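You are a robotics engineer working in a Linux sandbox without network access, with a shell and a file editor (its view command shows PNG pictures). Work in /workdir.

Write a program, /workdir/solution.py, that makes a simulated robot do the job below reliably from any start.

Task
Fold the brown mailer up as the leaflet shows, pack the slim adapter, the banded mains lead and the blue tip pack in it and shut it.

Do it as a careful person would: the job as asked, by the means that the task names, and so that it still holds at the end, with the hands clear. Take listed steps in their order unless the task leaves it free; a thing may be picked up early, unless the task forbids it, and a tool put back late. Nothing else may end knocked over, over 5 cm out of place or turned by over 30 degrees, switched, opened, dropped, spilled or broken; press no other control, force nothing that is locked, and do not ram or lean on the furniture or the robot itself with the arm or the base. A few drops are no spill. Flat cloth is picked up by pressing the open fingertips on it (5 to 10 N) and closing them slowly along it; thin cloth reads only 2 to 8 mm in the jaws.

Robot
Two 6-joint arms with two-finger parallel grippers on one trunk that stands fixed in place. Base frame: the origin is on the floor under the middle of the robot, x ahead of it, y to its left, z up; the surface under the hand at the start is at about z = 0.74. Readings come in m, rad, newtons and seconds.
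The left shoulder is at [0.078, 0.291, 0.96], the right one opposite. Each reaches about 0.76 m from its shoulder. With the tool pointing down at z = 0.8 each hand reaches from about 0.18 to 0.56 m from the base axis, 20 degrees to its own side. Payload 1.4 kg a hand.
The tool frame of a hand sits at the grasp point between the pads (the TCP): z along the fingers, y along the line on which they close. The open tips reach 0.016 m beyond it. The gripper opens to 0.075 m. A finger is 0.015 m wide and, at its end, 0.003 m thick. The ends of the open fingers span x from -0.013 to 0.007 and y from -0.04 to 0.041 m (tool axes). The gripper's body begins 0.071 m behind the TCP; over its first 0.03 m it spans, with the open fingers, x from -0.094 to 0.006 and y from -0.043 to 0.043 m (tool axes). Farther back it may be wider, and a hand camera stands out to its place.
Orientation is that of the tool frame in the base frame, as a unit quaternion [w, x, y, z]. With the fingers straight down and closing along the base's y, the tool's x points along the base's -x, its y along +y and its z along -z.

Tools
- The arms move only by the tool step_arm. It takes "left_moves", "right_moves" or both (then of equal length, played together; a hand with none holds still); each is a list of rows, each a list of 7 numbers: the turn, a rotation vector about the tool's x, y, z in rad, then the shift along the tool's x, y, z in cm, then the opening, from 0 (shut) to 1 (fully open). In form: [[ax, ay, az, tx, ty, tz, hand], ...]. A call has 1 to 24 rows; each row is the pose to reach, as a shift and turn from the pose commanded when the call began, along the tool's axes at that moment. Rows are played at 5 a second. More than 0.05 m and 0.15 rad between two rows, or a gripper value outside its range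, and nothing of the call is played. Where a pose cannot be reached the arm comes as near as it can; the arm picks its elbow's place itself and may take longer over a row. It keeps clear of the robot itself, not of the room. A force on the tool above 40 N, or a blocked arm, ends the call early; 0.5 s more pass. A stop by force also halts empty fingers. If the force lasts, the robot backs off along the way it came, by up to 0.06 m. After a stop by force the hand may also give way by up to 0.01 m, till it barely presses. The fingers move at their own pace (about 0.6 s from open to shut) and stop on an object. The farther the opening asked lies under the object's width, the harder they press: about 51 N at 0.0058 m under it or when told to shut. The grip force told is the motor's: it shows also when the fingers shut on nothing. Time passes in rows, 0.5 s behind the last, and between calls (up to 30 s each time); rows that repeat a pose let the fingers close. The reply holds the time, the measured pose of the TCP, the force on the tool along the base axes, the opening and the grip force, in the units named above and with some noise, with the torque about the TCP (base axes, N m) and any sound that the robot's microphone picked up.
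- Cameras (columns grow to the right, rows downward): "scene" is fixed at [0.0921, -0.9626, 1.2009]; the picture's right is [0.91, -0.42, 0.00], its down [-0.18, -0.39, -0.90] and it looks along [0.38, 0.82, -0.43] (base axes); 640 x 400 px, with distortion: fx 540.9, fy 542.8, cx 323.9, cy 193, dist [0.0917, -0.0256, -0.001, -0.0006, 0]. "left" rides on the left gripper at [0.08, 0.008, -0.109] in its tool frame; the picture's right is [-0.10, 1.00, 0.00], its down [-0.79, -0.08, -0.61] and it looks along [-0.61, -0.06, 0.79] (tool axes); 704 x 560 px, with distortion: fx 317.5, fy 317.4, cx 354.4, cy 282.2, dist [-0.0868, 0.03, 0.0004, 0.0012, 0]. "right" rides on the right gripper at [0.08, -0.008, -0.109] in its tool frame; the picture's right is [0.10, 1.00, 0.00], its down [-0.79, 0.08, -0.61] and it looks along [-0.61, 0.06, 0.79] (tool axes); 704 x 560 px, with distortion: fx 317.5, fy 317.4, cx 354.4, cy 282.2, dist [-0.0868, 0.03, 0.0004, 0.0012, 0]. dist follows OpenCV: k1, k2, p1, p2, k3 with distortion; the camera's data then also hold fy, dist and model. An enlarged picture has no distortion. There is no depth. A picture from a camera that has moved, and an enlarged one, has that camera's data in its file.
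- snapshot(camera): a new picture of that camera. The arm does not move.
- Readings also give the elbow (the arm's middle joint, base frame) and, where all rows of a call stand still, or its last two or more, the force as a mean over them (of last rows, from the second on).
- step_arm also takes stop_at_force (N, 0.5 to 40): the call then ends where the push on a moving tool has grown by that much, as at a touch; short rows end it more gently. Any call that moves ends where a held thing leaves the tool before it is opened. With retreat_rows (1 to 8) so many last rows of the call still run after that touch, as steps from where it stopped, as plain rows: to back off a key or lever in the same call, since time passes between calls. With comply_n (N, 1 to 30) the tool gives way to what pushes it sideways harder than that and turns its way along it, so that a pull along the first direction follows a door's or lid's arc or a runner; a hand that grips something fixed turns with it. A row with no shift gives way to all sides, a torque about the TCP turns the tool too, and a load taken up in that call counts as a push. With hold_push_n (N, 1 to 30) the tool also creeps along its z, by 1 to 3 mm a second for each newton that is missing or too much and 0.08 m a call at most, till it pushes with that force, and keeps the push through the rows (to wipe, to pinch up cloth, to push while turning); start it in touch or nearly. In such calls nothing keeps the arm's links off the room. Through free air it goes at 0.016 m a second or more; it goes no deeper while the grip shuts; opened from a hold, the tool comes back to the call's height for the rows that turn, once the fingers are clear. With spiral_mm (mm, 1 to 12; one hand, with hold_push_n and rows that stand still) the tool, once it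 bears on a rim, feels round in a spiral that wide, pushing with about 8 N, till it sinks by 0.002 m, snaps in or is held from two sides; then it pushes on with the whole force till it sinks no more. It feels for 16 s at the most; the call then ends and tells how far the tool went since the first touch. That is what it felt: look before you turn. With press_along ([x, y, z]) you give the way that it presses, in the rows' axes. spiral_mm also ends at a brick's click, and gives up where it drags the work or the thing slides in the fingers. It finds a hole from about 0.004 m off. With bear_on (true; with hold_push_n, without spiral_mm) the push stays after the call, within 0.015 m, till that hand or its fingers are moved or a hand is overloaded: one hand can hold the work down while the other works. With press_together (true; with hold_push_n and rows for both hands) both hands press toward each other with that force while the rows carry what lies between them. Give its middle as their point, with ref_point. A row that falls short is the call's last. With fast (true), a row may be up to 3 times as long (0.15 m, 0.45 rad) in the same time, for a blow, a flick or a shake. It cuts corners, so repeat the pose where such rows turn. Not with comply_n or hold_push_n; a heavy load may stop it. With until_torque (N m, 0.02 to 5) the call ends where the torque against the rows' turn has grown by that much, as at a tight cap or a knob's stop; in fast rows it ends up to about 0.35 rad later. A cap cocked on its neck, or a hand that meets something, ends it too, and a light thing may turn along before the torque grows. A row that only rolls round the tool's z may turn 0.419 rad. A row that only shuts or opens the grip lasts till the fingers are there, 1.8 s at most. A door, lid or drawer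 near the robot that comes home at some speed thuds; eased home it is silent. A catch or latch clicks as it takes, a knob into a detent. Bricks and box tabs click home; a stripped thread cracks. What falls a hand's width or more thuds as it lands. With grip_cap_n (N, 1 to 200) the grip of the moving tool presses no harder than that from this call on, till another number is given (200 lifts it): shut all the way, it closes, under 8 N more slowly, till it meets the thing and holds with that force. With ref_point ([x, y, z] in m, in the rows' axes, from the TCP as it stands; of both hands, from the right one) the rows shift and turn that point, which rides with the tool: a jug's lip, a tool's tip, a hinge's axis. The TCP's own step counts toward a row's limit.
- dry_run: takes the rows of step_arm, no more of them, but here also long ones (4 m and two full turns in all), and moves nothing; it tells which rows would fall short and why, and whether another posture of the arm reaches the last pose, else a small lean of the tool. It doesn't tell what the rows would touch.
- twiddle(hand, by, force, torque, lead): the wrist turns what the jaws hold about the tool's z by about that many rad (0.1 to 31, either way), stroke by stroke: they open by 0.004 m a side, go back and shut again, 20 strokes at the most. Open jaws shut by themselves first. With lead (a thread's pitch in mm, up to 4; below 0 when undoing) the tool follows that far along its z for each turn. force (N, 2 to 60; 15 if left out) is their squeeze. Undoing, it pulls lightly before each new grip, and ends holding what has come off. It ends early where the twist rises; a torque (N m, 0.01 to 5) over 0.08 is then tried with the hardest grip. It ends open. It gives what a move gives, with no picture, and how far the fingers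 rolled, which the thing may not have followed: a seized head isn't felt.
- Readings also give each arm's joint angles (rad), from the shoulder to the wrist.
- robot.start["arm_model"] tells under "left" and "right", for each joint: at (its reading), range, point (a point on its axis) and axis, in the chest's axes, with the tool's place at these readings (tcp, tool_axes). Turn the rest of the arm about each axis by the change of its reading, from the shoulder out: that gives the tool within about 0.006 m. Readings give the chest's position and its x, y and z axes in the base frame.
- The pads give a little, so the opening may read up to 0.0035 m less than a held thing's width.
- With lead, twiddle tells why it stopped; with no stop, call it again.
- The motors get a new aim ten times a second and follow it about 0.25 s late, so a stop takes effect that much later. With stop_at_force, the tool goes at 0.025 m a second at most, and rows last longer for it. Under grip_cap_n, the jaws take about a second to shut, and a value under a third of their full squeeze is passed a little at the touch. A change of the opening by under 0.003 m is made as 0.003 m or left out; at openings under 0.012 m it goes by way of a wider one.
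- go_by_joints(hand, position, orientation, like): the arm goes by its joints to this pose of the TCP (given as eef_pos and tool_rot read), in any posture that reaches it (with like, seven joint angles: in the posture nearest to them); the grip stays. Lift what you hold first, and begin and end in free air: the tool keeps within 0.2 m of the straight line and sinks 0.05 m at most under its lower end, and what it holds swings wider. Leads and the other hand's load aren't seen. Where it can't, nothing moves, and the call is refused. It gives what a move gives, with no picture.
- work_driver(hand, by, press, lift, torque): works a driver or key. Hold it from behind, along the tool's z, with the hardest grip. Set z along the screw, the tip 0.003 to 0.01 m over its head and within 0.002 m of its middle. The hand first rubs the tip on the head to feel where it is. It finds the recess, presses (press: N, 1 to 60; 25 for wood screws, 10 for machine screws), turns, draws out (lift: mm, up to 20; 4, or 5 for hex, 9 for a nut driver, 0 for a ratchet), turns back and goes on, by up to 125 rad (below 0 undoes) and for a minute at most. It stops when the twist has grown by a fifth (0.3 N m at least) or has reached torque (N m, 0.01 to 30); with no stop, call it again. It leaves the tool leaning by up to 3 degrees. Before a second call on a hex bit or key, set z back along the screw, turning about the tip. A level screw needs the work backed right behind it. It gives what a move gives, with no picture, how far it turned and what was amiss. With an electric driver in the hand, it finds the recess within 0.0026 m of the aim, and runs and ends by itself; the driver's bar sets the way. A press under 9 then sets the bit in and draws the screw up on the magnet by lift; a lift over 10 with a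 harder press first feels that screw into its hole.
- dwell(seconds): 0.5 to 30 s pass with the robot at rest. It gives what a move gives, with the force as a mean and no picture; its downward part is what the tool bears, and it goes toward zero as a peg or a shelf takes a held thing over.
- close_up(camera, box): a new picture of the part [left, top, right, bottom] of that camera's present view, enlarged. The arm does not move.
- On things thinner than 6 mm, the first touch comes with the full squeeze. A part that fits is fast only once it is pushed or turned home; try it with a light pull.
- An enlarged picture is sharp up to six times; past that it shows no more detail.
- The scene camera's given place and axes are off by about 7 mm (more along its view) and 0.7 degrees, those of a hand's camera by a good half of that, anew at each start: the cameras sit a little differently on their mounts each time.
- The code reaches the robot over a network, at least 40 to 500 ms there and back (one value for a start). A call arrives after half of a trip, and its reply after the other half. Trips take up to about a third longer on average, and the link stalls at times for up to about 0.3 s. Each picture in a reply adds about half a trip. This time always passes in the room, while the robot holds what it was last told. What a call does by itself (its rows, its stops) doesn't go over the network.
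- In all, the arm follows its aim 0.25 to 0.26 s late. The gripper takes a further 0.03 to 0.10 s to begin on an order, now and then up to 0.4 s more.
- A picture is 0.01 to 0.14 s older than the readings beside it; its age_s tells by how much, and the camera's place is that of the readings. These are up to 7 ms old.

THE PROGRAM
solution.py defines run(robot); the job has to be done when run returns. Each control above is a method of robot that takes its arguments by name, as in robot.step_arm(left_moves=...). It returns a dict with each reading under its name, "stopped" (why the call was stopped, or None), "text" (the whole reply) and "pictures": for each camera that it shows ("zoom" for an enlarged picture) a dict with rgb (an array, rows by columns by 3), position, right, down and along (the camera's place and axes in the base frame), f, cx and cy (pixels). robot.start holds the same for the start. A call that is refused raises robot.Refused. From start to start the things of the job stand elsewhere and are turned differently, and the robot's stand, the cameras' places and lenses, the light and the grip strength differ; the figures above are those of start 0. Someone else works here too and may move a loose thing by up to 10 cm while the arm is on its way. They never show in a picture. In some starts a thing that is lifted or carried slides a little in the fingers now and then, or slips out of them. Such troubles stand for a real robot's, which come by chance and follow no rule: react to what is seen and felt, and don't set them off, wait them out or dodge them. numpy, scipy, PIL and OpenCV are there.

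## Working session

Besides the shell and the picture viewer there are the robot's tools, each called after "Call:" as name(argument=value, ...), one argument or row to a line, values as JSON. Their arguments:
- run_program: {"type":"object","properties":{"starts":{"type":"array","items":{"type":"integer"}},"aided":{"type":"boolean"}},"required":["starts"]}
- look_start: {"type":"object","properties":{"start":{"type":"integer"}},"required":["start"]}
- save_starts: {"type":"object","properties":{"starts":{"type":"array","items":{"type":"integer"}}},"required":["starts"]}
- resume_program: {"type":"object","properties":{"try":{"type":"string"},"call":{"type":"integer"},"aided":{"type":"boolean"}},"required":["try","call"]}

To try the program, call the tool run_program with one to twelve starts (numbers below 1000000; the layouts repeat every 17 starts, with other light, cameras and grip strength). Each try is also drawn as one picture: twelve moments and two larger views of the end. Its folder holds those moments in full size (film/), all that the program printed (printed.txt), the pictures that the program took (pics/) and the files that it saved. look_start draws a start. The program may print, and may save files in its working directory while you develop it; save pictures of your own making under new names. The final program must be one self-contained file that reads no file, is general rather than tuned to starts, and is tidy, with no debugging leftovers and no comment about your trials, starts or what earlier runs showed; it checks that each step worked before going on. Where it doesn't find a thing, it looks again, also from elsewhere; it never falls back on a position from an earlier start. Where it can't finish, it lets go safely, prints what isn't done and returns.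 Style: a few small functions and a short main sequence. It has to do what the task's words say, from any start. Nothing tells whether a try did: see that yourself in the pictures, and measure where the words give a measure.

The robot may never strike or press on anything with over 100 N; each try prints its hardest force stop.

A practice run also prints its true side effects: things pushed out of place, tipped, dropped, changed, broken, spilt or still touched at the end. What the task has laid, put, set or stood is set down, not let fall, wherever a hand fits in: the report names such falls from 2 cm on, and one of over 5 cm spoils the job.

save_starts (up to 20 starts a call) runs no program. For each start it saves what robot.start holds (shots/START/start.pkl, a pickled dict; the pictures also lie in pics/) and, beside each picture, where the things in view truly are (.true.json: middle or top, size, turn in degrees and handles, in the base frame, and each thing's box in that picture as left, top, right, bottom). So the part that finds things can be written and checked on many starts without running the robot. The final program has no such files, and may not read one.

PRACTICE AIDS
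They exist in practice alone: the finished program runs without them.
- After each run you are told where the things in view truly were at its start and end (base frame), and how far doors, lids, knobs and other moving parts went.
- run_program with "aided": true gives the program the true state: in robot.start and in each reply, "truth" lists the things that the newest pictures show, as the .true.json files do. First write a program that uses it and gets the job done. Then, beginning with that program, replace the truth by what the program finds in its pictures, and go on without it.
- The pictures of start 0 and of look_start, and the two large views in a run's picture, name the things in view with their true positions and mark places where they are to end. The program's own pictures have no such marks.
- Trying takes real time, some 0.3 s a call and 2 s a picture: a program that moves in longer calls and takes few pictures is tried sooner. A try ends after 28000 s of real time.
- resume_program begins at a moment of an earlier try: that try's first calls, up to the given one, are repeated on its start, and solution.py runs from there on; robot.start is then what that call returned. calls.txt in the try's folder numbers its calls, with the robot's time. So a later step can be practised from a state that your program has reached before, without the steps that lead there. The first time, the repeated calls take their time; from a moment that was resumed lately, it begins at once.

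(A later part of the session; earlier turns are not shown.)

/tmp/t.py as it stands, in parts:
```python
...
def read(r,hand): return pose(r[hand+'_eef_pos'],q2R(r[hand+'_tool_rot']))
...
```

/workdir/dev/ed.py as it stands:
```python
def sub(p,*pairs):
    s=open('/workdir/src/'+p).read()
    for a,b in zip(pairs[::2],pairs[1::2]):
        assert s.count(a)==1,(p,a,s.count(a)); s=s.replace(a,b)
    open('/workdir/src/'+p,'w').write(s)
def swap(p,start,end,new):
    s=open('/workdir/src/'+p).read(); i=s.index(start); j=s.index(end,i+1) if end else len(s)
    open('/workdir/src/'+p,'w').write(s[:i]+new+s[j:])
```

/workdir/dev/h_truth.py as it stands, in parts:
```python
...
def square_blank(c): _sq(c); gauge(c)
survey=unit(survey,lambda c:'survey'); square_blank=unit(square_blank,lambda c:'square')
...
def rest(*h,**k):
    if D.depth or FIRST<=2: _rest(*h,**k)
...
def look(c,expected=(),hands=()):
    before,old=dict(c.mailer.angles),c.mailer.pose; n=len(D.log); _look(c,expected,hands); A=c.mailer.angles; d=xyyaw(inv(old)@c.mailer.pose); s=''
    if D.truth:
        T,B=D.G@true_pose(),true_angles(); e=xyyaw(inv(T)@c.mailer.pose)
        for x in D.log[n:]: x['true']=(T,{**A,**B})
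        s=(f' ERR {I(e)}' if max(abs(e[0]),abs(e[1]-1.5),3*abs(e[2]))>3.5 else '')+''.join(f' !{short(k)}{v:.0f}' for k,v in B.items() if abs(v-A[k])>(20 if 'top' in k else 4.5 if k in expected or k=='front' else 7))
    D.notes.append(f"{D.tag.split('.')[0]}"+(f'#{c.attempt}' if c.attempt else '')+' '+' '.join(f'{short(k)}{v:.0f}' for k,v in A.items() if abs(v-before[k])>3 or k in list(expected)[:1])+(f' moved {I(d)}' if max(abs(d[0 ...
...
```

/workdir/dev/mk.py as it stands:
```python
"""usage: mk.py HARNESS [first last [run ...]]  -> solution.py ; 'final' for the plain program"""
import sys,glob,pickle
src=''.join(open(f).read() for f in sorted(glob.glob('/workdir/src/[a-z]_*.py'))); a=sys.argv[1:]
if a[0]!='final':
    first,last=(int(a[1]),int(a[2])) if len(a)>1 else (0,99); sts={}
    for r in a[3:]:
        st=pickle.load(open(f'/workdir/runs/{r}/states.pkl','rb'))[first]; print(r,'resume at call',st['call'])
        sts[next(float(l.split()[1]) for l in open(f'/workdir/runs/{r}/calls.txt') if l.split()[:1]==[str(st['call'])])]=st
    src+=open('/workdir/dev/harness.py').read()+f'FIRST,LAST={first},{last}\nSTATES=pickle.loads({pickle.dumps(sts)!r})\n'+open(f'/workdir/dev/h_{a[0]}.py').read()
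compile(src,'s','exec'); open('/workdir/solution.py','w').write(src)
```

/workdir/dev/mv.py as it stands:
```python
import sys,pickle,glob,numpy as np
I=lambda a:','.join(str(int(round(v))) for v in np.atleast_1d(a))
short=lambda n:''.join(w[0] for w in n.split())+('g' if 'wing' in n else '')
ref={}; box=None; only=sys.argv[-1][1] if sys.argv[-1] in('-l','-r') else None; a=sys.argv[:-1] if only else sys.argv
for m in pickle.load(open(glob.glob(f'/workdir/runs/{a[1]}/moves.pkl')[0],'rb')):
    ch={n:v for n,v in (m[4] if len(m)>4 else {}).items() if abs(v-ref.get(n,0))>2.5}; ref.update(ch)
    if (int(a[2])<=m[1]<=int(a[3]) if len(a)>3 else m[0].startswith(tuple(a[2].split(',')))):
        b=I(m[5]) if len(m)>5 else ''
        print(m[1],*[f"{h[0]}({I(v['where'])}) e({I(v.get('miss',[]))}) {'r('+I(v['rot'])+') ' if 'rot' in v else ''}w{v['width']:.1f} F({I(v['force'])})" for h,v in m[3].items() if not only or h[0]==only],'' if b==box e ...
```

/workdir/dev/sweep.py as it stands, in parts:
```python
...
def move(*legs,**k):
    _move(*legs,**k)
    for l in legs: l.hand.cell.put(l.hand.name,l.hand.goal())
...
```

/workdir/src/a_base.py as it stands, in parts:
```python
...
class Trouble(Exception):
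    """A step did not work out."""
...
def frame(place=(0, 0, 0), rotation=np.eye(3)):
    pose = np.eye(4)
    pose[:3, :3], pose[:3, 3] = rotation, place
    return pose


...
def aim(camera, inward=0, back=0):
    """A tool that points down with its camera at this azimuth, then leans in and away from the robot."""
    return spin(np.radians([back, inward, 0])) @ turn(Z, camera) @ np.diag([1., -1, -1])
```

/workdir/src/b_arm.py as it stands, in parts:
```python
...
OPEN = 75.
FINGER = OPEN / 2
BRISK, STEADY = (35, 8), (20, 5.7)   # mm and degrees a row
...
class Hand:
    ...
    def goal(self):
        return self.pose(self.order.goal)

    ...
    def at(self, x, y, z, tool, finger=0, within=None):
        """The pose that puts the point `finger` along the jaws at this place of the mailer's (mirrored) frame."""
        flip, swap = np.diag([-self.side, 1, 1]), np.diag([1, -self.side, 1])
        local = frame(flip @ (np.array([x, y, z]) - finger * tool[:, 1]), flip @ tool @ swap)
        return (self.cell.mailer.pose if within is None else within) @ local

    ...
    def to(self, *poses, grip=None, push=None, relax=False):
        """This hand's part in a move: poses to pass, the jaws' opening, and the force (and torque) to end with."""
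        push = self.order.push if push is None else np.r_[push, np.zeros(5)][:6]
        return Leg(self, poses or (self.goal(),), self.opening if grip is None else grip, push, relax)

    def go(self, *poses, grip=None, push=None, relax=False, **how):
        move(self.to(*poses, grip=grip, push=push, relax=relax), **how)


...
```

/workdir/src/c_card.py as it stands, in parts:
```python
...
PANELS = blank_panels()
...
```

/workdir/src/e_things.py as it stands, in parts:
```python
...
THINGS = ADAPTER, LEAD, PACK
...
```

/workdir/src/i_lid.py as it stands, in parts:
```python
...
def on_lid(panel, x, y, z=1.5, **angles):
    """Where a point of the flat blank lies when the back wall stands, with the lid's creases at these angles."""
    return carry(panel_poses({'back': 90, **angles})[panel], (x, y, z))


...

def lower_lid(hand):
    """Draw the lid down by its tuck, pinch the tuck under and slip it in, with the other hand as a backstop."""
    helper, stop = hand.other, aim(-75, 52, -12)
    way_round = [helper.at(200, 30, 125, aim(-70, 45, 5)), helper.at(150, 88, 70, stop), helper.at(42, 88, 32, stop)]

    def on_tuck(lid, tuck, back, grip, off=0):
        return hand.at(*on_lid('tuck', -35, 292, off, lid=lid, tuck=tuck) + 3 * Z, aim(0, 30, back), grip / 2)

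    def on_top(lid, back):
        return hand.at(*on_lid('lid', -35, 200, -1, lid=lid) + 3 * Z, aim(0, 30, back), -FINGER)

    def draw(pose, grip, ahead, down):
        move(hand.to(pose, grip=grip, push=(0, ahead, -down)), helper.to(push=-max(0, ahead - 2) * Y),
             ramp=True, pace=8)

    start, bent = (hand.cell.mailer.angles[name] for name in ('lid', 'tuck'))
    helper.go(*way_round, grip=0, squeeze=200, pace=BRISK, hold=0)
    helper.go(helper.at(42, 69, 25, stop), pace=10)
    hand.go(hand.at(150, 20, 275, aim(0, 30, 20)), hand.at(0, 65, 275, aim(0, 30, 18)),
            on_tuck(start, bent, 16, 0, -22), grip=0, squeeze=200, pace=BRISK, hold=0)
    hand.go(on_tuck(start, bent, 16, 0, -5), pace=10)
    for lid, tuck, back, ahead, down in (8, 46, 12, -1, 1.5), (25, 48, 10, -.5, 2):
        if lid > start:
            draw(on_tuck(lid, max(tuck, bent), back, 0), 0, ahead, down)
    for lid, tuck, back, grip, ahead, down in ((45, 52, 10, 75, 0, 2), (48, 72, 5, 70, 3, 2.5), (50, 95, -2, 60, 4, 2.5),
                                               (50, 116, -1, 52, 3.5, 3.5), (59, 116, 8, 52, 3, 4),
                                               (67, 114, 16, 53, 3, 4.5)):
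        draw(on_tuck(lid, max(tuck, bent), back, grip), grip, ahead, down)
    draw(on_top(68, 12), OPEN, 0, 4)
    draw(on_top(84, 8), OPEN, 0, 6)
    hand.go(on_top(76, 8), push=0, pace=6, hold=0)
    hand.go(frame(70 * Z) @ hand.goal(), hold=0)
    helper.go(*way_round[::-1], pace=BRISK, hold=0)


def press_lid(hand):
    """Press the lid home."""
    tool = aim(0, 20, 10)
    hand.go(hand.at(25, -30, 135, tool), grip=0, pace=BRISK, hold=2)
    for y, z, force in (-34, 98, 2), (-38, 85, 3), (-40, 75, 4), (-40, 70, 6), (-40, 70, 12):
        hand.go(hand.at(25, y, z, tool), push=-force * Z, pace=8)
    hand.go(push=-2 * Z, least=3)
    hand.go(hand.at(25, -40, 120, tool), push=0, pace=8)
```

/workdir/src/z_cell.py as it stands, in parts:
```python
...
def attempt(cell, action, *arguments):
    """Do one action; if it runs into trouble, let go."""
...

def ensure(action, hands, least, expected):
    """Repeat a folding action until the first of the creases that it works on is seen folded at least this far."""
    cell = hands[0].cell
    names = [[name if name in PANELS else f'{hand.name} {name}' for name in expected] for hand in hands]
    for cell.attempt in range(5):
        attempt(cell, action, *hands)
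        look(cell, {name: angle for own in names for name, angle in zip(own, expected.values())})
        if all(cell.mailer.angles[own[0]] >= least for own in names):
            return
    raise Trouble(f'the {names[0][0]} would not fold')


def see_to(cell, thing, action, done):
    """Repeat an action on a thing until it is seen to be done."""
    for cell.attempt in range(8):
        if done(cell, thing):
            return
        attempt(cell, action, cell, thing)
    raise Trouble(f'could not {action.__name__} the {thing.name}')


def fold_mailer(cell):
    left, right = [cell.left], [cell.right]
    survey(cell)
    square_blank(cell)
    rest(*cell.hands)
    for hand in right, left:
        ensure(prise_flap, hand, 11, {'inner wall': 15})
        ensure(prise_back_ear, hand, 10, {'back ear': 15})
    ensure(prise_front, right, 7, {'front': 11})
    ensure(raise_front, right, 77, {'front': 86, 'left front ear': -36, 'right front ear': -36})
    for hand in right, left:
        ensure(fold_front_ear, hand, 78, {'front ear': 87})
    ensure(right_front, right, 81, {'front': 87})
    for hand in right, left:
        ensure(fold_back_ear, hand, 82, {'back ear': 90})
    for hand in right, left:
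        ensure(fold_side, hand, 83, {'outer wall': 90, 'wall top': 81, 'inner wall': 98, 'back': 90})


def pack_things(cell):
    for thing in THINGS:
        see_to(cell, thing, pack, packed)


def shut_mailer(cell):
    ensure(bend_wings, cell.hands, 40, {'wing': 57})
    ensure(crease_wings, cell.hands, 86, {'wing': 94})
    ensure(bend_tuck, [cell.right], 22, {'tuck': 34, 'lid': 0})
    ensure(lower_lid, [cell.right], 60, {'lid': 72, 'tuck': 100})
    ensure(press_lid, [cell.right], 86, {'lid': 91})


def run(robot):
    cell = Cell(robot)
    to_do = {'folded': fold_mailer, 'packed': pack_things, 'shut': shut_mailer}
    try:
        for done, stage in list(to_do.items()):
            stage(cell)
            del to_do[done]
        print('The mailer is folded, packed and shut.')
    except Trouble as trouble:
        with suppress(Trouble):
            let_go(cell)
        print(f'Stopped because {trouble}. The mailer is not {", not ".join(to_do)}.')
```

```bash
cd /workdir/dev; python3 mv.py 098_start2 21.,22.; echo; python3 mv.py 099_start4 476 515
```

```text
466 l(44,81,30) e(2,-7,-3) r(-1,0,1) w0.0 F(1,0,1) [-1,0,0] f90 b90 t35 rfe90 rbe90 row90 rwt82 riw98 rwg95 lfe90 lbe90 low90 lwt82 liw97 lwg94
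467 l(44,72,24) e(2,3,-1) r(1,0,0) w0.0 F(6,1,-4) [-1,-1,0]
468 r(-37,58,238) e(-1,-2,-2) r(0,0,0) w0.0 F(-5,-6,-3) 
469 r(-36,46,230) e(-1,-2,0) r(0,0,0) w0.0 F(4,5,3) 
470 l(43,72,24) e(1,3,-1) r(1,0,0) w0.0 F(5,1,-3) r(-37,17,217) e(-1,-1,0) r(0,0,0) w0.0 F(5,3,2)  l10
471 l(43,72,25) e(1,3,0) r(1,0,0) w0.0 F(6,1,-2) r(-35,-22,195) e(0,0,-2) r(0,0,0) w0.0 F(4,4,3)  l27 t43
472 l(43,72,25) e(1,3,0) r(1,0,0) w0.0 F(5,1,-2) r(-32,-28,162) e(1,-6,-2) r(-1,0,0) w74.6 F(-1,1,5) [-1,0,0] l44 t56
473 l(42,71,25) e(0,2,0) r(1,0,0) w0.0 F(6,1,-2) r(-32,-29,142) e(2,-5,0) r(-1,0,0) w70.6 F(-7,-5,1)  l47 t69
474 l(42,71,26) e(0,2,1) r(1,0,0) w0.0 F(4,1,-2) r(-33,-18,127) e(2,5,4) r(1,0,0) w60.1 F(-4,-1,4)  t102
475 l(42,71,26) e(0,2,1) r(1,0,0) w0.0 F(4,0,-1) r(-33,-12,121) e(1,2,4) r(0,0,0) w50.2 F(-7,-4,4)  t120
476 l(41,71,26) e(-1,2,1) r(1,0,0) w0.0 F(4,0,-2) r(-34,-19,105) e(2,4,1) r(1,0,0) w51.2 F(2,3,4)  l59 t125
477 l(41,71,26) e(-1,2,1) r(1,0,0) w0.0 F(4,1,-2) r(-32,-22,92) e(1,4,0) r(1,-1,1) w51.5 F(1,4,3)  l68
478 l(41,72,26) e(-1,3,1) r(1,0,0) w0.0 F(3,1,0) r(-34,-29,91) e(3,6,-1) r(2,-1,-1) w74.9 F(-1,-4,3)  l63 t105
479 l(41,72,26) e(-1,3,1) r(1,0,0) w0.0 F(4,0,-1) r(-32,-31,79) e(3,8,2) r(1,0,-1) w74.6 F(-3,-4,7)  l78 t99
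480 r(-35,-34,86) e(1,5,-1) r(0,0,0) w74.9 F(0,-1,-2) 
481 r(-39,-33,159) e(-2,5,2) r(1,1,0) w74.9 F(0,0,-2) 
482 l(200,27,131) e(-2,-3,7) r(0,0,0) w0.0 F(3,0,1) 
483 l(210,-42,201) e(1,1,1) r(0,0,0) w74.9 F(-1,1,-3) r(153,-37,198) e(3,2,-1) r(0,0,0) w74.9 F(0,1,-1) 
486 r(24,-33,133) e(0,-1,-2) r(0,0,0) w0.0 F(0,0,1) [-1,1,0]
487 r(31,-37,93) e(6,-4,-5) r(-1,-1,0) w0.0 F(1,0,4) 
488 r(31,-39,81) e(6,-1,-4) r(-1,-1,0) w0.0 F(0,0,3)  l86 t93
489 r(31,-40,71) e(6,0,-4) r(-1,-1,0) w0.0 F(2,-1,4)  l91 t89
490 r(31,-41,70) e(6,-1,0) r(0,-2,0) w0.0 F(0,1,12) 
491 r(31,-42,69) e(6,-2,-1) r(0,-2,0) w0.0 F(1,-1,15) 
492 r(30,-40,71) e(5,0,1) r(0,-2,-1) w0.0 F(0,-2,9) 
493 r(28,-37,119) e(3,3,-1) r(1,-1,-1) w0.0 F(0,0,-3) 
494 l(210,-40,203) e(0,2,3) r(1,0,0) w74.9 F(0,0,-1) r(151,-35,200) e(1,3,0) r(0,0,0) w74.9 F(-1,1,-2) 

476 l(40,80,30) e(-2,-8,-2) r(-1,0,1) w0.0 F(-6,0,2) [-1,1,0] f90 b90 t34 rfe90 rbe90 row90 rwt81 riw98 rwg93 lfe90 lbe90 low90 lwt82 liw98 lwg94
477 l(39,72,26) e(-3,3,1) r(1,1,0) w0.0 F(6,0,-2) [-1,0,0]
478 r(-35,60,236) e(1,1,-3) r(0,0,0) w0.0 F(1,0,2) 
479 r(-36,48,229) e(-1,2,0) r(0,0,0) w0.0 F(5,3,2) 
480 l(39,72,27) e(-3,3,2) r(1,1,0) w0.0 F(5,0,-2) r(-37,17,216) e(-1,-1,-2) r(0,0,0) w0.0 F(4,4,2)  l11
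481 l(39,72,27) e(-3,3,2) r(1,1,0) w0.0 F(6,0,-2) r(-35,-20,197) e(-1,2,0) r(0,0,0) w0.0 F(4,3,1)  l27 t39
482 l(39,72,27) e(-3,3,2) r(1,1,0) w0.0 F(6,0,-2) r(-33,-27,165) e(0,-4,2) r(-1,0,0) w75.1 F(-1,0,4)  l42 t56
483 l(39,71,27) e(-3,2,2) r(1,1,0) w0.0 F(5,0,-2) r(-33,-29,141) e(1,-5,0) r(-1,0,0) w72.4 F(-8,-3,1)  l48 t67
484 l(39,71,27) e(-3,2,2) r(1,1,0) w0.0 F(7,0,-3) r(-35,-20,125) e(0,3,2) r(0,0,0) w60.2 F(-8,-4,3)  t98
485 l(39,70,27) e(-3,1,2) r(1,1,0) w0.0 F(1,0,-1) r(-35,-14,120) e(0,1,3) r(0,0,0) w50.7 F(-7,-3,5)  t117
486 l(38,71,27) e(-4,2,2) r(1,1,0) w0.0 F(5,0,-1) r(-35,-22,106) e(1,1,2) r(0,0,0) w50.7 F(1,2,4)  l59
487 l(38,72,27) e(-4,3,2) r(1,1,0) w0.0 F(5,0,-2) r(-33,-21,96) e(0,4,5) r(1,0,0) w53.4 F(1,2,4) [-1,1,0] l64
488 l(38,72,27) e(-4,3,2) r(1,1,0) w0.0 F(5,0,-2) r(-35,-28,94) e(3,7,1) r(2,-1,-1) w75.1 F(-1,-4,4)  l60 t103
489 l(38,72,27) e(-4,3,2) r(1,1,0) w0.0 F(6,0,-2) r(-33,-26,93) e(2,13,16) r(4,-1,-1) w75.1 F(-5,-5,13) 
490 r(-38,-28,99) e(-2,11,12) r(2,1,0) w75.1 F(-1,-1,0)  t97
491 r(-40,-32,161) e(-4,7,4) r(1,1,0) w75.1 F(-1,0,-1)  l38 t71
492 l(203,28,130) e(2,-2,5) r(-1,0,0) w0.0 F(3,1,1) 
493 l(198,-30,201) e(-1,0,1) r(0,0,0) w75.1 F(0,1,-3) r(161,-37,201) e(0,3,1) r(1,0,0) w75.1 F(-2,0,-2)  l34 t66
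496 l(39,82,31) e(-2,-5,-1) r(-1,0,1) w0.0 F(-5,0,3) [-2,0,0]
497 l(39,71,24) e(-3,2,0) r(0,1,0) w0.0 F(6,0,-2) [-2,-1,1]
498 r(-35,-55,187) e(1,-5,-4) r(-1,-1,1) w0.0 F(3,4,0) 
499 r(-38,-48,173) e(-4,-2,-1) r(0,0,0) w0.0 F(0,0,2) 
500 l(39,77,23) e(-3,8,-2) r(3,1,0) w0.0 F(7,1,-2) r(-38,-24,176) e(-5,-2,17) r(1,1,0) w74.5 F(-9,-5,8) [-3,0,0] t90
501 l(39,85,22) e(-3,16,-3) r(4,0,0) w0.0 F(10,0,-5) r(-38,-4,177) e(-4,21,35) r(6,2,-1) w71.1 F(-9,-6,12) [-3,1,0] t105
502 l(42,79,22) e(0,10,-3) r(3,0,-1) w0.0 F(4,0,-3) r(-44,45,184) e(-8,68,61) r(16,5,-3) w60.2 F(-3,-7,14) [-3,1,1] l3 t116
503 l(41,71,24) e(-1,2,-1) r(0,-1,0) w0.0 F(4,0,-3) r(-50,68,176) e(-16,83,59) r(19,6,-3) w52.7 F(0,-4,11) [-5,-2,3] l-24 t120
504 l(40,70,24) e(-2,1,-1) r(0,-1,0) w0.0 F(5,-1,-2) r(-53,53,176) e(-17,76,72) r(18,7,-3) w53.0 F(4,-1,11) [-5,-3,3] l-18
505 l(40,70,24) e(-2,1,-1) r(0,-1,0) w0.0 F(5,-1,-3) r(-31,-6,105) e(2,20,13) r(5,1,-2) w52.4 F(-1,0,2)  l-6 t109
506 l(41,69,24) e(-1,0,-1) r(0,-1,0) w0.0 F(5,0,-2) r(-24,-40,80) e(13,-5,-13) r(-1,-3,-1) w74.5 F(-2,-4,0) [-5,-12,6] l-3
507 l(40,69,24) e(-2,0,-1) r(0,-1,0) w0.0 F(5,0,-1) r(-26,-38,73) e(9,2,-4) r(0,-2,-1) w74.5 F(-1,-2,6) [-5,-13,6]
508 r(-35,-36,88) e(1,3,2) r(0,0,0) w74.5 F(0,1,-4)  t75
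509 r(-37,-35,159) e(-1,4,3) r(1,1,0) w74.5 F(0,0,-3)  l-6 t57
510 l(202,28,132) e(0,-2,7) r(-1,0,0) w0.0 F(2,1,1) 
511 l(198,-31,200) e(0,1,0) r(0,0,0) w75.1 F(1,1,-1) r(160,-40,198) e(0,0,-2) r(0,0,0) w74.5 F(-2,0,-3)  t60
514 l(42,80,28) e(0,-8,-4) r(0,0,1) w0.0 F(-5,0,2) [-1,-1,0]
515 l(43,72,25) e(1,3,0) r(1,0,0) w0.0 F(6,1,-2) 
```

```bash
cd /workdir/dev; python3 mv.py 099_start4 516 550 -r
```

```text
516 r(-37,55,231) e(-1,0,-5) r(0,0,0) w0.0 F(1,0,2) [-1,-1,0]
517 r(-33,49,220) e(2,2,-3) r(0,0,0) w0.0 F(4,4,2)  l-2
518 r(-37,15,206) e(-1,2,-5) r(0,0,0) w0.0 F(4,3,1)  l8 t70
519 r(-32,-29,185) e(3,-6,-5) r(-2,-1,0) w0.0 F(4,2,1)  l18 t82
520 r(-32,-29,159) e(0,-8,0) r(-2,0,0) w74.8 F(0,0,4)  l6 t126
521 r(-31,-17,144) e(3,8,2) r(2,-1,-1) w71.7 F(-5,-3,1)  l3 t143
522 r(-35,-2,123) e(1,21,1) r(5,-1,-1) w59.5 F(-5,-4,1)  l-10 t141
523 r(-33,3,116) e(1,18,-1) r(4,-1,0) w52.0 F(-5,-2,2) 
524 r(-26,-15,95) e(9,7,-10) r(1,-2,-1) w52.4 F(4,2,-1)  l-7 t81
525 r(-20,-23,78) e(13,3,-14) r(0,-3,-2) w52.4 F(4,3,-1)  l-4
526 r(-26,-46,79) e(11,-10,-14) r(-3,-3,-1) w74.8 F(-2,-3,1) [-2,-6,0]
527 r(-17,-57,57) e(18,-18,-20) r(-4,-4,-1) w74.8 F(-4,-2,-1) 
528 r(-39,-38,87) e(-2,1,1) r(0,0,0) w74.8 F(-1,0,-2)  t77
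529 r(-41,-35,160) e(-5,3,3) r(1,1,0) w74.8 F(-1,-1,-2)  t70
530 
531 r(162,-45,200) e(2,0,0) r(0,0,0) w74.8 F(-4,-2,-2) [-2,-6,-1]
534 [-1,-2,0]
535 
536 r(-37,46,226) e(-1,-2,-7) r(-1,-1,0) w0.0 F(0,0,2) 
537 r(-35,45,217) e(0,2,-1) r(0,0,0) w0.0 F(5,3,2) 
538 r(-37,9,199) e(-2,-2,-5) r(-1,0,0) w0.0 F(4,3,2)  l11 t79
539 r(-34,-31,177) e(1,-6,-6) r(-2,-1,0) w0.0 F(4,3,2)  l22 t86
540 r(-33,-26,150) e(-1,-7,-3) r(-2,-1,1) w74.8 F(-1,0,3)  l2 t133
541 r(-31,-13,143) e(3,12,1) r(2,-1,-1) w69.7 F(-5,-4,0)  l-8 t126
542 r(-33,-1,125) e(2,22,2) r(5,-1,-1) w60.5 F(-5,-3,0)  l-13 t136
543 r(-32,4,116) e(2,18,-1) r(4,-1,0) w51.7 F(-5,-3,2)  t141
544 r(-28,-13,94) e(8,10,-10) r(1,-2,-1) w52.0 F(3,3,-1)  l-8 t81
545 r(-21,-21,80) e(12,4,-12) r(0,-3,-1) w52.0 F(3,4,-1)  l-4
546 r(-27,-38,81) e(11,-2,-12) r(-1,-2,-1) w74.8 F(-2,-5,0) [-2,-13,-2]
547 r(-20,-52,59) e(15,-13,-19) r(-4,-4,-1) w75.1 F(-2,-1,1) 
548 r(-36,-40,87) e(1,-2,1) r(0,-1,0) w75.1 F(-1,1,-1)  t77
549 r(-39,-35,159) e(-3,3,2) r(0,1,1) w75.1 F(-1,0,-2)  l-7 t64
550 
```

```bash
cd /workdir; python3 - <<'E'
exec(open('dev/ed.py').read())
swap('i_lid.py','def lower_lid','def press_lid','''def lower_lid(hand):
    """Draw the lid down by its tuck, pinch the tuck under and slip it in, with the other hand as a backstop."""
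    helper, stop = hand.other, aim(-75, 52, -12)
    way_round = [helper.at(200, 30, 125, aim(-70, 45, 5)), helper.at(150, 88, 70, stop), helper.at(42, 88, 32, stop)]
    start, bent = (hand.cell.mailer.angles[name] for name in ('lid', 'tuck'))

    def jaws(lid):
        return np.interp(lid, (25, 45), (0, OPEN))

    def on_tuck(lid, tuck, y, back, grip, off=0):
        return hand.at(*on_lid('tuck', -35, y, off, lid=lid, tuck=tuck), aim(0, 30, back), grip / 2)

    def on_top(lid, back):
        return hand.at(*on_lid('lid', -35, 203, 0, lid=lid), aim(0, 30, back), -FINGER)

    def draw(pose, grip, ahead, down):
        move(hand.to(pose, grip=grip, push=(0, ahead, -down)), helper.to(push=-max(0, ahead - 2) * Y),
             ramp=True, pace=8)

    helper.go(*way_round, grip=0, squeeze=200, pace=BRISK, hold=0)
    helper.go(helper.at(42, 69, 25, stop), pace=10)
    hand.go(hand.at(150, 20, 275, aim(0, 30, 20)), hand.at(0, 65, 275, aim(0, 30, 18)),
            on_tuck(start, bent, 275, 16, jaws(start), -24), grip=jaws(start), squeeze=200, pace=BRISK, hold=0)
    hand.go(on_tuck(start, bent, 275, 16, jaws(start), -4), pace=10)
    for lid, ahead in (8, -1), (25, -.5), (45, 0):
        if lid > start:
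            draw(on_tuck(lid, bent + 10, 275, 10, jaws(lid)), jaws(lid), ahead, 2)
    for lid, tuck, back, grip, ahead, down in ((46, 72, 5, 70, 3, 2.5), (48, 95, -2, 61, 4, 2.5),
                                               (49, 114, -1, 53, 3, 3.5), (59, 115, 8, 52, 2, 4.5),
                                               (71, 112, 19, 54, 1, 6)):
        draw(on_tuck(lid, max(tuck, bent + 10), 292, back, grip), grip, ahead, down)
    draw(on_top(75, 0), OPEN, -1.5, 5)
    draw(on_top(86, 0), OPEN, -1.5, 6)
    hand.go(on_top(76, 0), push=0, pace=6, hold=0)
    hand.go(frame(70 * Z) @ hand.goal(), hold=0)
    helper.go(*way_round[::-1], pace=BRISK, hold=0)


''')
E
cd dev; python3 sweep.py "[(353,80),(385,0)]" | grep "lid\|==\|TROU"; cd ..; python3 dev/mk.py truth 21 99 095_start4 095_start2
```

```text
== 353 80 calls 333 rows 1787
   lower_lid:r  m0.13l4
== 385 0 calls 333 rows 1792
095_start4 resume at call 475
095_start2 resume at call 465
```

Call:
resume_program(
  try="095_start4",
  call=475,
  aided=true,
)

```text
start 4: the program ran to its end; ended at 871 s after 90 calls; force stops 0; side effects: none; picture: runs/100_start4/film.png
truly, at the start (base frame, m): brown mailer middle [0.407, -0.023, 0.741], turned -67.0 degrees; slim adapter middle [0.328, 0.297, 0.753], turned 65.0 degrees; brown mailer inside top [0.411, -0.021, 0.743], turned -67.0 degrees; banded mains lead middle [0.544, 0.308, 0.749], turned -49.0 degrees; blue tip pack middle [0.474, -0.341, 0.749], turned -38.0 degrees; brown mailer left inner wall middle [0.325, 0.173, 0.741], turned to 0.0 degrees (shut 90.0, open 0.0); brown mailer front wall middle [0.317, -0.06, 0.741], turned to 0.0 degrees (shut 90.0, open 0.0); brown mailer left wall top middle [0.339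, 0.139, 0.741], turned to 0.0 degrees (shut 90.0, open 0.0); brown mailer left outer wall middle [0.354, 0.104, 0.741], turned to 0.0 degrees (shut 90.0, open 0.0); brown mailer right front ear middle [0.367, -0.179, 0.741], turned to -0.0 degrees (shut 90.0, open 0.0); brown mailer left back ear middle [0.446, 0.134, 0.741], turned to 0.0 degrees (shut 90.0, open 0.0); brown mailer right outer wall middle [0.46, -0.149, 0.741], turned to 0.0 degrees (shut 90.0, open 0.0); brown mailer left front ear middle [0.268, 0.059, 0.741], turned to -0.0 degrees (shut 90.0, open 0.0); brown mailer right wall top middle [0.474, -0.184, 0.741], turned to 0.0 degrees (shut 90.0, open 0.0); brown mailer left lid wing middle [0.542, 0.161, 0.741], turned to 0.0 degrees (shut 90.0, open 0.0); brown mailer right inner wall middle [0.489, -0.218, 0.741], turned to 0.0 degrees (shut 90.0, open 0.0)
truly, at the end (base frame, m): brown mailer middle [0.291, -0.034, 0.741], turned -103.0 degrees; slim adapter middle [0.312, 0.019, 0.756], turned -14.0 degrees; banded mains lead middle [0.3, -0.033, 0.752], turned -8.0 degrees; blue tip pack middle [0.269, -0.079, 0.752], turned -12.0 degrees; brown mailer right lid wing middle [0.267, -0.122, 0.823], turned to 92.6 degrees (shut 90.0, open 0.0); brown mailer right wall top middle [0.269, -0.132, 0.81], turned to 81.7 degrees (shut 90.0, open 0.0); brown mailer lid middle [0.301, -0.036, 0.844], turned to 55.6 degrees (shut 90.0, open 0.0); brown mailer right inner wall middle [0.27, -0.128, 0.777], turned to 97.6 degrees (shut 90.0, open 0.0); brown mailer right outer wall middle [0.269, -0.135, 0.776], turned to 89.7 degrees (shut 90.0, open 0.0); brown mailer left lid wing middle [0.307, 0.056, 0.823], turned to 93.0 degrees (shut 90.0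, open 0.0); brown mailer tuck flap middle [0.221, -0.018, 0.88], turned to 29.2 degrees (shut 90.0, open 0.0); brown mailer left wall top middle [0.313, 0.064, 0.81], turned to 83.1 degrees (shut 90.0, open 0.0); brown mailer back wall middle [0.353, -0.048, 0.776], turned to 91.1 degrees (shut 90.0, open 0.0); brown mailer left outer wall middle [0.314, 0.067, 0.776], turned to 89.6 degrees (shut 90.0, open 0.0); brown mailer left inner wall middle [0.312, 0.06, 0.777], turned to 96.2 degrees (shut 90.0, open 0.0); brown mailer front wall middle [0.229, -0.02, 0.775], turned to 90.7 degrees (shut 90.0, open 0.0)
truly, parts that move: brown mailer left inner wall turns from 90 (shut) to 0 (open) degrees: 0 at the start, 0 to 97.7 on the way, 96.2 at the end; brown mailer front wall turns from 90 (shut) to 0 (open) degrees: 0 at the start, 0 to 90.7 on the way, 90.7 at the end; brown mailer left wall top turns from 90 (shut) to 0 (open) degrees: 0 at the start, 0 to 83.1 on the way, 83.1 at the end; brown mailer left outer wall turns from 90 (shut) to 0 (open) degrees: 0 at the start, 0 to 89.7 on the way, 89.6 at the end; brown mailer right front ear turns from 90 (shut) to 0 (open) degrees: -0 at the start, -0 to 89.6 on the way, 89.6 at the end; brown mailer left back ear turns from 90 (shut) to 0 (open) degrees: 0 at the start, 0 to 0 on the way, 0 at the end; brown mailer right outer wall turns from 90 (shut) to 0 (open) degrees: 0 at the start, 0 to 89.7 on the way, 89.7 at the end; brown mailer left front ear turns from 90 (shut) to 0 (open) degrees: -0 at the start, -0 to 89.6 on the way, 89.6 at the end
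21 l50 t70 moved 1,-31,3 ERR 1,-9,0 !t27 | 21#1 l56 t34 moved 45,-11,-16 ERR 1,-3,0 !t29 | 21#2 f84 l56 t28 moved 0,-22,-1 !f90 | 21#3 f90 l57 moved -2,-17,-2 | 21#4 l57
Stopped because the lid would not fold. The mailer is not shut.
t 871 calls 565 real 145
```

Call:
resume_program(
  try="095_start2",
  call=465,
  aided=true,
)

```text
start 2: the program ran to its end; ended at 966 s after 76 calls; force stops 0; side effects: sample box flap is still touched; picture: runs/101_start2/film.png
truly, at the start (base frame, m): brown mailer middle [0.336, -0.009, 0.741], turned -95.0 degrees; slim adapter middle [0.247, 0.276, 0.753], turned 60.0 degrees; brown mailer inside top [0.339, -0.01, 0.743], turned -95.0 degrees; banded mains lead middle [0.398, 0.32, 0.749], turned 82.0 degrees; blue tip pack middle [0.345, -0.441, 0.749], turned 60.0 degrees; brown mailer right outer wall middle [0.324, -0.146, 0.741], turned to 0.0 degrees (shut 90.0, open 0.0); brown mailer right wall top middle [0.32, -0.184, 0.741], turned to 0.0 degrees (shut 90.0, open 0.0); brown mailer right front ear middle [0.228, -0.129, 0.741], turned to -0.0 degrees (shut 90.0, open 0.0); brown mailer right inner wall middle [0.317, -0.22, 0.741], turned to 0.0 degrees (shut 90.0, open 0.0); brown mailer right back ear middle [0.421, -0.146, 0.741], turned to 0.0 degrees (shut 90.0, open 0.0); brown mailer left outer wall middle [0.347, 0.128, 0.741], turned to 0.0 degrees (shut 90.0, open 0.0); brown mailer left front ear middle [0.25, 0.127, 0.741], turned to -0.0 degrees (shut 90.0, open 0.0); brown mailer left wall top middle [0.351, 0.165, 0.741], turned to 0.0 degrees (shut 90.0, open 0.0); brown mailer left inner wall middle [0.354, 0.201, 0.741], turned to 0.0 degrees (shut 90.0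, open 0.0); brown mailer front wall middle [0.238, -0.001, 0.741], turned to 0.0 degrees (shut 90.0, open 0.0); brown mailer back wall middle [0.433, -0.018, 0.741], turned to -0.0 degrees (shut 90.0, open 0.0)
truly, at the end (base frame, m): brown mailer middle [0.272, 0.067, 0.741], turned -95.0 degrees; brown mailer right wall top middle [0.263, -0.032, 0.81], turned to 81.9 degrees (shut 90.0, open 0.0); brown mailer left wall top middle [0.281, 0.167, 0.81], turned to 82.8 degrees (shut 90.0, open 0.0); brown mailer right lid wing middle [0.262, -0.022, 0.789], turned to 94.4 degrees (shut 90.0, open 0.0); brown mailer right outer wall middle [0.263, -0.036, 0.776], turned to 89.7 degrees (shut 90.0, open 0.0); brown mailer right inner wall middle [0.264, -0.029, 0.777], turned to 97.5 degrees (shut 90.0, open 0.0); brown mailer left lid wing middle [0.278, 0.157, 0.789], turned to 93.8 degrees (shut 90.0, open 0.0); brown mailer left outer wall middle [0.282, 0.17, 0.776], turned to 89.6 degrees (shut 90.0, open 0.0); brown mailer left inner wall middle [0.281, 0.163, 0.777], turned to 96.5 degrees (shut 90.0, open 0.0); brown mailer lid middle [0.273, 0.067, 0.814], turned to 84.6 degrees (shut 90.0, open 0.0); brown mailer back wall middle [0.335, 0.062, 0.776], turned to 91.1 degrees (shut 90.0, open 0.0); brown mailer tuck flap middle [0.184, 0.075, 0.804], turned to 33.6 degrees (shut 90.0, open 0.0); brown mailer front wall middle [0.209, 0.073, 0.775], turned to 90.7 degrees (shut 90.0, open 0.0); tape measure middle [0.395, 0.525, 0.773], turned -20.0 degrees; sticky notes middle [0.59, 0.39, 0.765], turned -104.0 degrees; sticky notes middle [0.59, 0.39, 0.755], turned -94.0 degrees
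truly, parts that move: brown mailer right outer wall turns from 90 (shut) to 0 (open) degrees: 0 at the start, 0 to 89.7 on the way, 89.7 at the end; brown mailer right wall top turns from 90 (shut) to 0 (open) degrees: 0 at the start, 0 to 81.9 on the way, 81.9 at the end; brown mailer right front ear turns from 90 (shut) to 0 (open) degrees: -0 at the start, -0 to 89.6 on the way, 89.6 at the end; brown mailer right inner wall turns from 90 (shut) to 0 (open) degrees: 0 at the start, 0 to 97.9 on the way, 97.5 at the end; brown mailer right back ear turns from 90 (shut) to 0 (open) degrees: 0 at the start, 0 to 89.6 on the way, 89.6 at the end; brown mailer left outer wall turns from 90 (shut) to 0 (open) degrees: 0 at the start, 0 to 89.7 on the way, 89.6 at the end; brown mailer left front ear turns from 90 (shut) to 0 (open) degrees: -0 at the start, -0 to 89.6 on the way, 89.6 at the end; brown mailer left wall top turns from 90 (shut) to 0 (open) degrees: 0 at the start, 0 to 82.8 on the way, 82.8 at the end
21 l54 t31 moved -3,-36,0 | 21#1 l57 t62 moved -2,-34,-4 !t27 | 21#2 l86 moved -6,-15,-2 !t35 | 22 l86 ERR -1,-2,1 !t34 | 22#1 l86 !t34
The mailer is folded, packed and shut.
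t 965 calls 541 real 139
```

```bash
cd /workdir/dev; python3 mv.py 100_start4 21. -r | head -22; echo; python3 mv.py 101_start2 21. -r | head -22
```

```text
476 [-1,1,0] f90 b90 t34 rfe90 rbe90 row90 rwt81 riw98 rwg93 lfe90 lbe90 low90 lwt82 liw98 lwg94
477 [-1,-1,0]
478 r(-34,72,220) e(2,2,-4) r(-1,-1,0) w0.0 F(1,-1,0) 
479 r(-36,58,213) e(-1,2,1) r(0,0,0) w0.0 F(5,3,2) 
480 r(-35,32,203) e(0,0,-1) r(0,0,0) w0.0 F(4,1,3)  l10
481 r(-34,-1,190) e(1,5,1) r(1,0,0) w0.0 F(6,3,2)  l26
482 r(-31,-8,166) e(2,-2,2) r(-1,0,0) w75.1 F(-1,0,5)  l47 t38
483 r(-34,-18,146) e(1,6,3) r(1,0,-1) w71.1 F(-2,0,4)  l56
484 r(-33,5,127) e(1,24,3) r(5,0,-1) w60.9 F(-4,-3,1)  l60 t34
485 r(-34,5,118) e(1,20,2) r(4,0,-1) w53.0 F(0,1,5)  l63
486 r(-28,-13,96) e(8,10,-5) r(1,-1,-1) w53.0 F(4,3,1) [1,-7,2] l79
487 r(-23,-24,87) e(10,4,5) r(0,-2,-2) w53.0 F(2,0,10) [2,-10,2] l87 t28
488 r(-26,-50,79) e(9,-9,-11) r(-2,-2,0) w75.1 F(-2,-3,2) [-1,-23,3]
489 r(-28,-54,77) e(8,-9,1) r(-2,-2,0) w74.8 F(2,-2,14) 
490 r(-32,-45,86) e(2,-4,-2) r(-1,-1,0) w75.1 F(-1,0,-1) [-1,-22,3] l84
491 r(-40,-40,159) e(-5,1,1) r(0,1,0) w75.1 F(0,0,-3)  l53
492 
493 r(161,-40,199) e(0,1,-1) r(0,0,0) w75.1 F(0,-1,-3) 
496 [40,-8,-13] l50
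497 [42,-8,-14]
498 r(-32,-26,170) e(1,0,-1) r(0,0,0) w75.1 F(2,2,0) [43,-9,-14]
499 r(-34,-16,155) e(-2,-2,2) r(0,0,0) w75.1 F(-1,1,2)  l56

466 [-1,0,0] f90 b90 t35 rfe90 rbe90 row90 rwt82 riw98 rwg95 lfe90 lbe90 low90 lwt82 liw97 lwg94
467 
468 r(-37,67,219) e(-1,-4,-5) r(-1,-1,0) w0.0 F(-5,-6,-2) 
469 r(-34,57,212) e(1,0,0) r(0,0,0) w0.0 F(5,4,2) 
470 r(-34,30,204) e(1,-1,-1) r(0,0,0) w0.0 F(4,3,1)  l11
471 r(-34,-2,189) e(0,3,-1) r(0,0,0) w0.0 F(5,3,3)  l27
472 r(-31,-9,166) e(2,-4,1) r(-1,-1,0) w74.9 F(-1,0,5)  l47 t40
473 r(-32,-22,144) e(3,2,1) r(0,0,0) w70.3 F(-1,-1,6)  l56
474 r(-29,-2,125) e(5,17,1) r(3,0,-1) w60.7 F(-5,-4,1) [-1,-1,0] l62 t35
475 r(-30,3,116) e(4,17,-1) r(3,-1,-1) w52.8 F(-1,1,4) 
476 r(-26,-17,91) e(10,7,-10) r(1,-2,-1) w52.8 F(4,5,2) [-1,-7,3] l83
477 r(-23,-21,88) e(10,6,6) r(1,-1,-1) w52.5 F(3,1,9)  l87 t29
478 r(-25,-48,78) e(9,-7,-11) r(-2,-2,0) w74.9 F(-2,-4,1) [-2,-34,1]
479 r(-27,-52,77) e(8,-7,1) r(-2,-2,0) w74.9 F(2,0,14) 
480 r(-28,-44,86) e(6,-3,-2) r(-1,-1,0) w74.9 F(-1,-1,-2) [-3,-34,1] l84
481 r(-40,-37,160) e(-5,5,2) r(1,1,0) w74.9 F(0,1,-2)  l54
482 
483 r(152,-35,200) e(1,4,0) r(0,0,0) w74.9 F(3,2,2) 
486 [0,1,0]
487 [0,0,0]
488 r(-30,-21,174) e(3,-2,-5) r(-1,-1,0) w74.9 F(2,1,2) 
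489 r(-32,-19,159) e(0,0,1) r(0,0,0) w74.9 F(1,1,2) 
```

```bash
cd /workdir; python3 - <<'E'
exec(open('dev/ed.py').read())
sub('i_lid.py',"""    def on_tuck(lid, tuck, y, back, grip, off=0):
        return hand.at(*on_lid('tuck', -35, y, off, lid=lid, tuck=tuck), aim(0, 30, back), grip / 2)""",
"""    def on_tuck(lid, tuck, back, grip, off=0):
        return hand.at(*on_lid('tuck', -35, 292, off, lid=lid, tuck=tuck) + 2 * Z, aim(0, 30, back), grip / 2)""",
"on_tuck(start, bent, 275, 16, jaws(start), -24)","on_tuck(start, bent, 16, jaws(start), -22)",
"on_tuck(start, bent, 275, 16, jaws(start), -4)","on_tuck(start, bent, 16, jaws(start), -5)",
"""    for lid, ahead in (8, -1), (25, -.5), (45, 0):
        if lid > start:
            draw(on_tuck(lid, bent + 10, 275, 10, jaws(lid)), jaws(lid), ahead, 2)
""","""    for lid, tuck, ahead in (8, 46, -1), (25, 48, -.5), (45, 54, 0):
        if lid > start:
            draw(on_tuck(lid, max(tuck, bent), 10, jaws(lid)), jaws(lid), ahead, 2)
""",
"""((46, 72, 5, 70, 3, 2.5), (48, 95, -2, 61, 4, 2.5),
                                               (49, 114, -1, 53, 3, 3.5), (59, 115, 8, 52, 2, 4.5),
                                               (71, 112, 19, 54, 1, 6)):""",
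"""((48, 72, 5, 70, 3, 2.5), (50, 95, -2, 60, 4, 2.5),
                                               (50, 114, -1, 53, 3, 3.5), (60, 114, 9, 53, 2, 4.5),
                                               (72, 112, 20, 54, 1, 6)):""",
"on_tuck(lid, max(tuck, bent + 10), 292, back, grip)","on_tuck(lid, max(tuck, bent), back, grip)")
swap('z_cell.py','def ensure','def see_to','''def ensure(action, hands, creases):
    """Repeat a folding action until it is seen to be done; `creases` gives each one's least and usual angle."""
    cell = hands[0].cell
    creases = {name if name in PANELS else f'{hand.name} {name}': pair
               for hand in hands for name, pair in creases.items()}
    for cell.attempt in range(5):
        attempt(cell, action, *hands)
        look(cell, {name: usual for name, (_, usual) in creases.items()})
        open_ones = [name for name, (least, _) in creases.items() if cell.mailer.angles[name] < least]
        if not open_ones:
            return
    raise Trouble(f'the {open_ones[0]} would not fold')


''')
swap('z_cell.py','def fold_mailer','def run(','''def fold_mailer(cell):
    left, right = [cell.left], [cell.right]
    survey(cell)
    square_blank(cell)
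    rest(*cell.hands)
    for hand in right, left:
        ensure(prise_flap, hand, {'inner wall': (11, 15)})
        ensure(prise_back_ear, hand, {'back ear': (10, 15)})
    ensure(prise_front, right, {'front': (7, 11)})
    ensure(raise_front, right, {'front': (77, 86), 'left front ear': (-90, -36), 'right front ear': (-90, -36)})
    for hand in right, left:
        ensure(fold_front_ear, hand, {'front ear': (78, 87)})
    ensure(right_front, right, {'front': (81, 87)})
    for hand in right, left:
        ensure(fold_back_ear, hand, {'back ear': (82, 90)})
    for hand in right, left:
        ensure(fold_side, hand, {'outer wall': (83, 90), 'wall top': (0, 81), 'inner wall': (0, 98), 'back': (0, 90)})


def pack_things(cell):
    for thing in THINGS:
        see_to(cell, thing, pack, packed)


def shut_mailer(cell):
    ensure(bend_wings, cell.hands, {'wing': (40, 57)})
    ensure(crease_wings, cell.hands, {'wing': (86, 94)})
    ensure(bend_tuck, [cell.right], {'tuck': (22, 34), 'lid': (-20, 0)})
    ensure(lower_lid, [cell.right], {'lid': (60, 84), 'tuck': (80, 95)})
    ensure(press_lid, [cell.right], {'lid': (86, 91), 'tuck': (80, 89)})


''')
E
python3 dev/mk.py truth 21 99 095_start4 095_start2
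```

```text
095_start4 resume at call 475
095_start2 resume at call 465
```

Call:
resume_program(
  try="095_start4",
  call=475,
  aided=true,
)

```text
start 4: the program ran to its end; ended at 873 s after 90 calls; force stops 0; side effects: none; picture: runs/102_start4/film.png
truly, at the start (base frame, m): brown mailer middle [0.407, -0.023, 0.741], turned -67.0 degrees; slim adapter middle [0.328, 0.297, 0.753], turned 65.0 degrees; brown mailer inside top [0.411, -0.021, 0.743], turned -67.0 degrees; banded mains lead middle [0.544, 0.308, 0.749], turned -49.0 degrees; blue tip pack middle [0.474, -0.341, 0.749], turned -38.0 degrees; brown mailer left inner wall middle [0.325, 0.173, 0.741], turned to 0.0 degrees (shut 90.0, open 0.0); brown mailer front wall middle [0.317, -0.06, 0.741], turned to 0.0 degrees (shut 90.0, open 0.0); brown mailer left wall top middle [0.339, 0.139, 0.741], turned to 0.0 degrees (shut 90.0, open 0.0); brown mailer left outer wall middle [0.354, 0.104, 0.741], turned to 0.0 degrees (shut 90.0, open 0.0); brown mailer right front ear middle [0.367, -0.179, 0.741], turned to -0.0 degrees (shut 90.0, open 0.0); brown mailer left back ear middle [0.446, 0.134, 0.741], turned to 0.0 degrees (shut 90.0, open 0.0); brown mailer right outer wall middle [0.46, -0.149, 0.741], turned to 0.0 degrees (shut 90.0, open 0.0); brown mailer left front ear middle [0.268, 0.059, 0.741], turned to -0.0 degrees (shut 90.0, open 0.0); brown mailer right wall top middle [0.474, -0.184, 0.741], turned to 0.0 degrees (shut 90.0, open 0.0); brown mailer left lid wing middle [0.542, 0.161, 0.741], turned to 0.0 degrees (shut 90.0, open 0.0); brown mailer right inner wall middle [0.489, -0.218, 0.741], turned to 0.0 degrees (shut 90.0, open 0.0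)
truly, at the end (base frame, m): brown mailer middle [0.304, 0.003, 0.741], turned -95.0 degrees; slim adapter middle [0.317, 0.053, 0.756], turned -9.0 degrees; banded mains lead middle [0.31, 0.003, 0.752], turned -2.0 degrees; blue tip pack middle [0.285, -0.046, 0.752], turned -5.0 degrees; brown mailer right lid wing middle [0.292, -0.087, 0.823], turned to 92.8 degrees (shut 90.0, open 0.0); brown mailer right wall top middle [0.296, -0.096, 0.81], turned to 82.1 degrees (shut 90.0, open 0.0); brown mailer left lid wing middle [0.308, 0.094, 0.823], turned to 93.2 degrees (shut 90.0, open 0.0); brown mailer left wall top middle [0.313, 0.103, 0.81], turned to 83.3 degrees (shut 90.0, open 0.0); brown mailer right outer wall middle [0.295, -0.1, 0.776], turned to 89.7 degrees (shut 90.0, open 0.0); brown mailer right inner wall middle [0.296, -0.093, 0.777], turned to 97.3 degrees (shut 90.0, open 0.0); brown mailer lid middle [0.315, 0.003, 0.844], turned to 55.6 degrees (shut 90.0, open 0.0); brown mailer left outer wall middle [0.313, 0.107, 0.776], turned to 89.6 degrees (shut 90.0, open 0.0); brown mailer left inner wall middle [0.313, 0.1, 0.777], turned to 96.1 degrees (shut 90.0, open 0.0); brown mailer tuck flap middle [0.233, 0.01, 0.877], turned to 34.4 degrees (shut 90.0, open 0.0); brown mailer back wall middle [0.367, -0.002, 0.776], turned to 91.1 degrees (shut 90.0, open 0.0); brown mailer front wall middle [0.241, 0.009, 0.775], turned to 90.8 degrees (shut 90.0, open 0.0)
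truly, parts that move: brown mailer left inner wall turns from 90 (shut) to 0 (open) degrees: 0 at the start, 0 to 97.7 on the way, 96.1 at the end; brown mailer front wall turns from 90 (shut) to 0 (open) degrees: 0 at the start, 0 to 91.1 on the way, 90.8 at the end; brown mailer left wall top turns from 90 (shut) to 0 (open) degrees: 0 at the start, 0 to 83.3 on the way, 83.3 at the end; brown mailer left outer wall turns from 90 (shut) to 0 (open) degrees: 0 at the start, 0 to 89.7 on the way, 89.6 at the end; brown mailer right front ear turns from 90 (shut) to 0 (open) degrees: -0 at the start, -0 to 89.6 on the way, 89.6 at the end; brown mailer left back ear turns from 90 (shut) to 0 (open) degrees: 0 at the start, 0 to 0 on the way, 0 at the end; brown mailer right outer wall turns from 90 (shut) to 0 (open) degrees: 0 at the start, 0 to 89.7 on the way, 89.7 at the end; brown mailer left front ear turns from 90 (shut) to 0 (open) degrees: -0 at the start, -0 to 89.6 on the way, 89.6 at the end
21 l55 t32 | 21#1 l56 moved 0,-26,-4 ERR 1,-2,0 | 21#2 l56 moved -1,-19,-3 | 21#3 l56 moved -2,-12,-1 ERR 1,-3,0 | 21#4 l56 moved -1,-10,0
Stopped because the lid would not fold. The mailer is not shut.
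t 873 calls 565 real 146
```

```bash
cd /workdir/dev; python3 mv.py 102_start4 21. -r | head -22
```

```text
476 [-1,1,0] f90 b90 t34 rfe90 rbe90 row90 rwt81 riw98 rwg93 lfe90 lbe90 low90 lwt82 liw98 lwg94
477 [-1,-1,0]
478 r(-37,61,237) e(-1,2,-1) r(0,0,0) w0.0 F(1,-1,1) 
479 r(-36,48,229) e(-1,2,1) r(0,0,0) w0.0 F(5,3,2) 
480 r(-35,16,213) e(0,-2,-3) r(-1,0,0) w0.0 F(6,3,3)  l11
481 r(-33,-19,195) e(2,3,-1) r(0,0,0) w0.0 F(5,3,2)  l28 t38
482 r(-31,-26,163) e(2,-4,1) r(-1,-1,-1) w75.1 F(-1,0,5)  l44 t53
483 r(-32,-31,139) e(2,-6,-2) r(-1,-1,0) w72.4 F(-8,-3,2)  l52 t61
484 r(-34,-30,122) e(2,-8,1) r(-2,-1,0) w60.5 F(-9,-4,3)  l55 t76
485 r(-33,-29,120) e(1,-14,3) r(-3,0,0) w54.1 F(-9,-2,6)  l59 t79
486 r(-23,-40,85) e(12,-17,-17) r(-5,-3,0) w53.4 F(1,2,1) [0,1,0] l83 t49
487 r(-22,-48,72) e(11,-21,-10) r(-5,-2,1) w53.4 F(0,0,7)  l87 t52
488 r(-24,-48,78) e(11,-7,-11) r(-2,-3,0) w75.1 F(-2,-3,2)  t40
489 r(-26,-51,77) e(10,-6,1) r(-2,-3,0) w74.8 F(2,-2,15)  t34
490 r(-29,-43,87) e(5,-2,-1) r(-1,-1,-1) w75.1 F(-1,0,-2) [-1,1,0] l81
491 r(-36,-40,160) e(-1,2,2) r(1,1,0) w75.1 F(-1,1,-2)  l53
492 
493 r(161,-39,201) e(0,2,1) r(0,0,0) w75.1 F(0,0,-2) [-1,1,1]
496 [-2,0,0]
497 [-2,-1,0]
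498 r(-30,-43,170) e(3,-5,-8) r(-1,-1,1) w75.1 F(3,3,0) 
499 r(-34,-38,158) e(-2,-1,-3) r(0,0,0) w75.1 F(0,0,1) 
```

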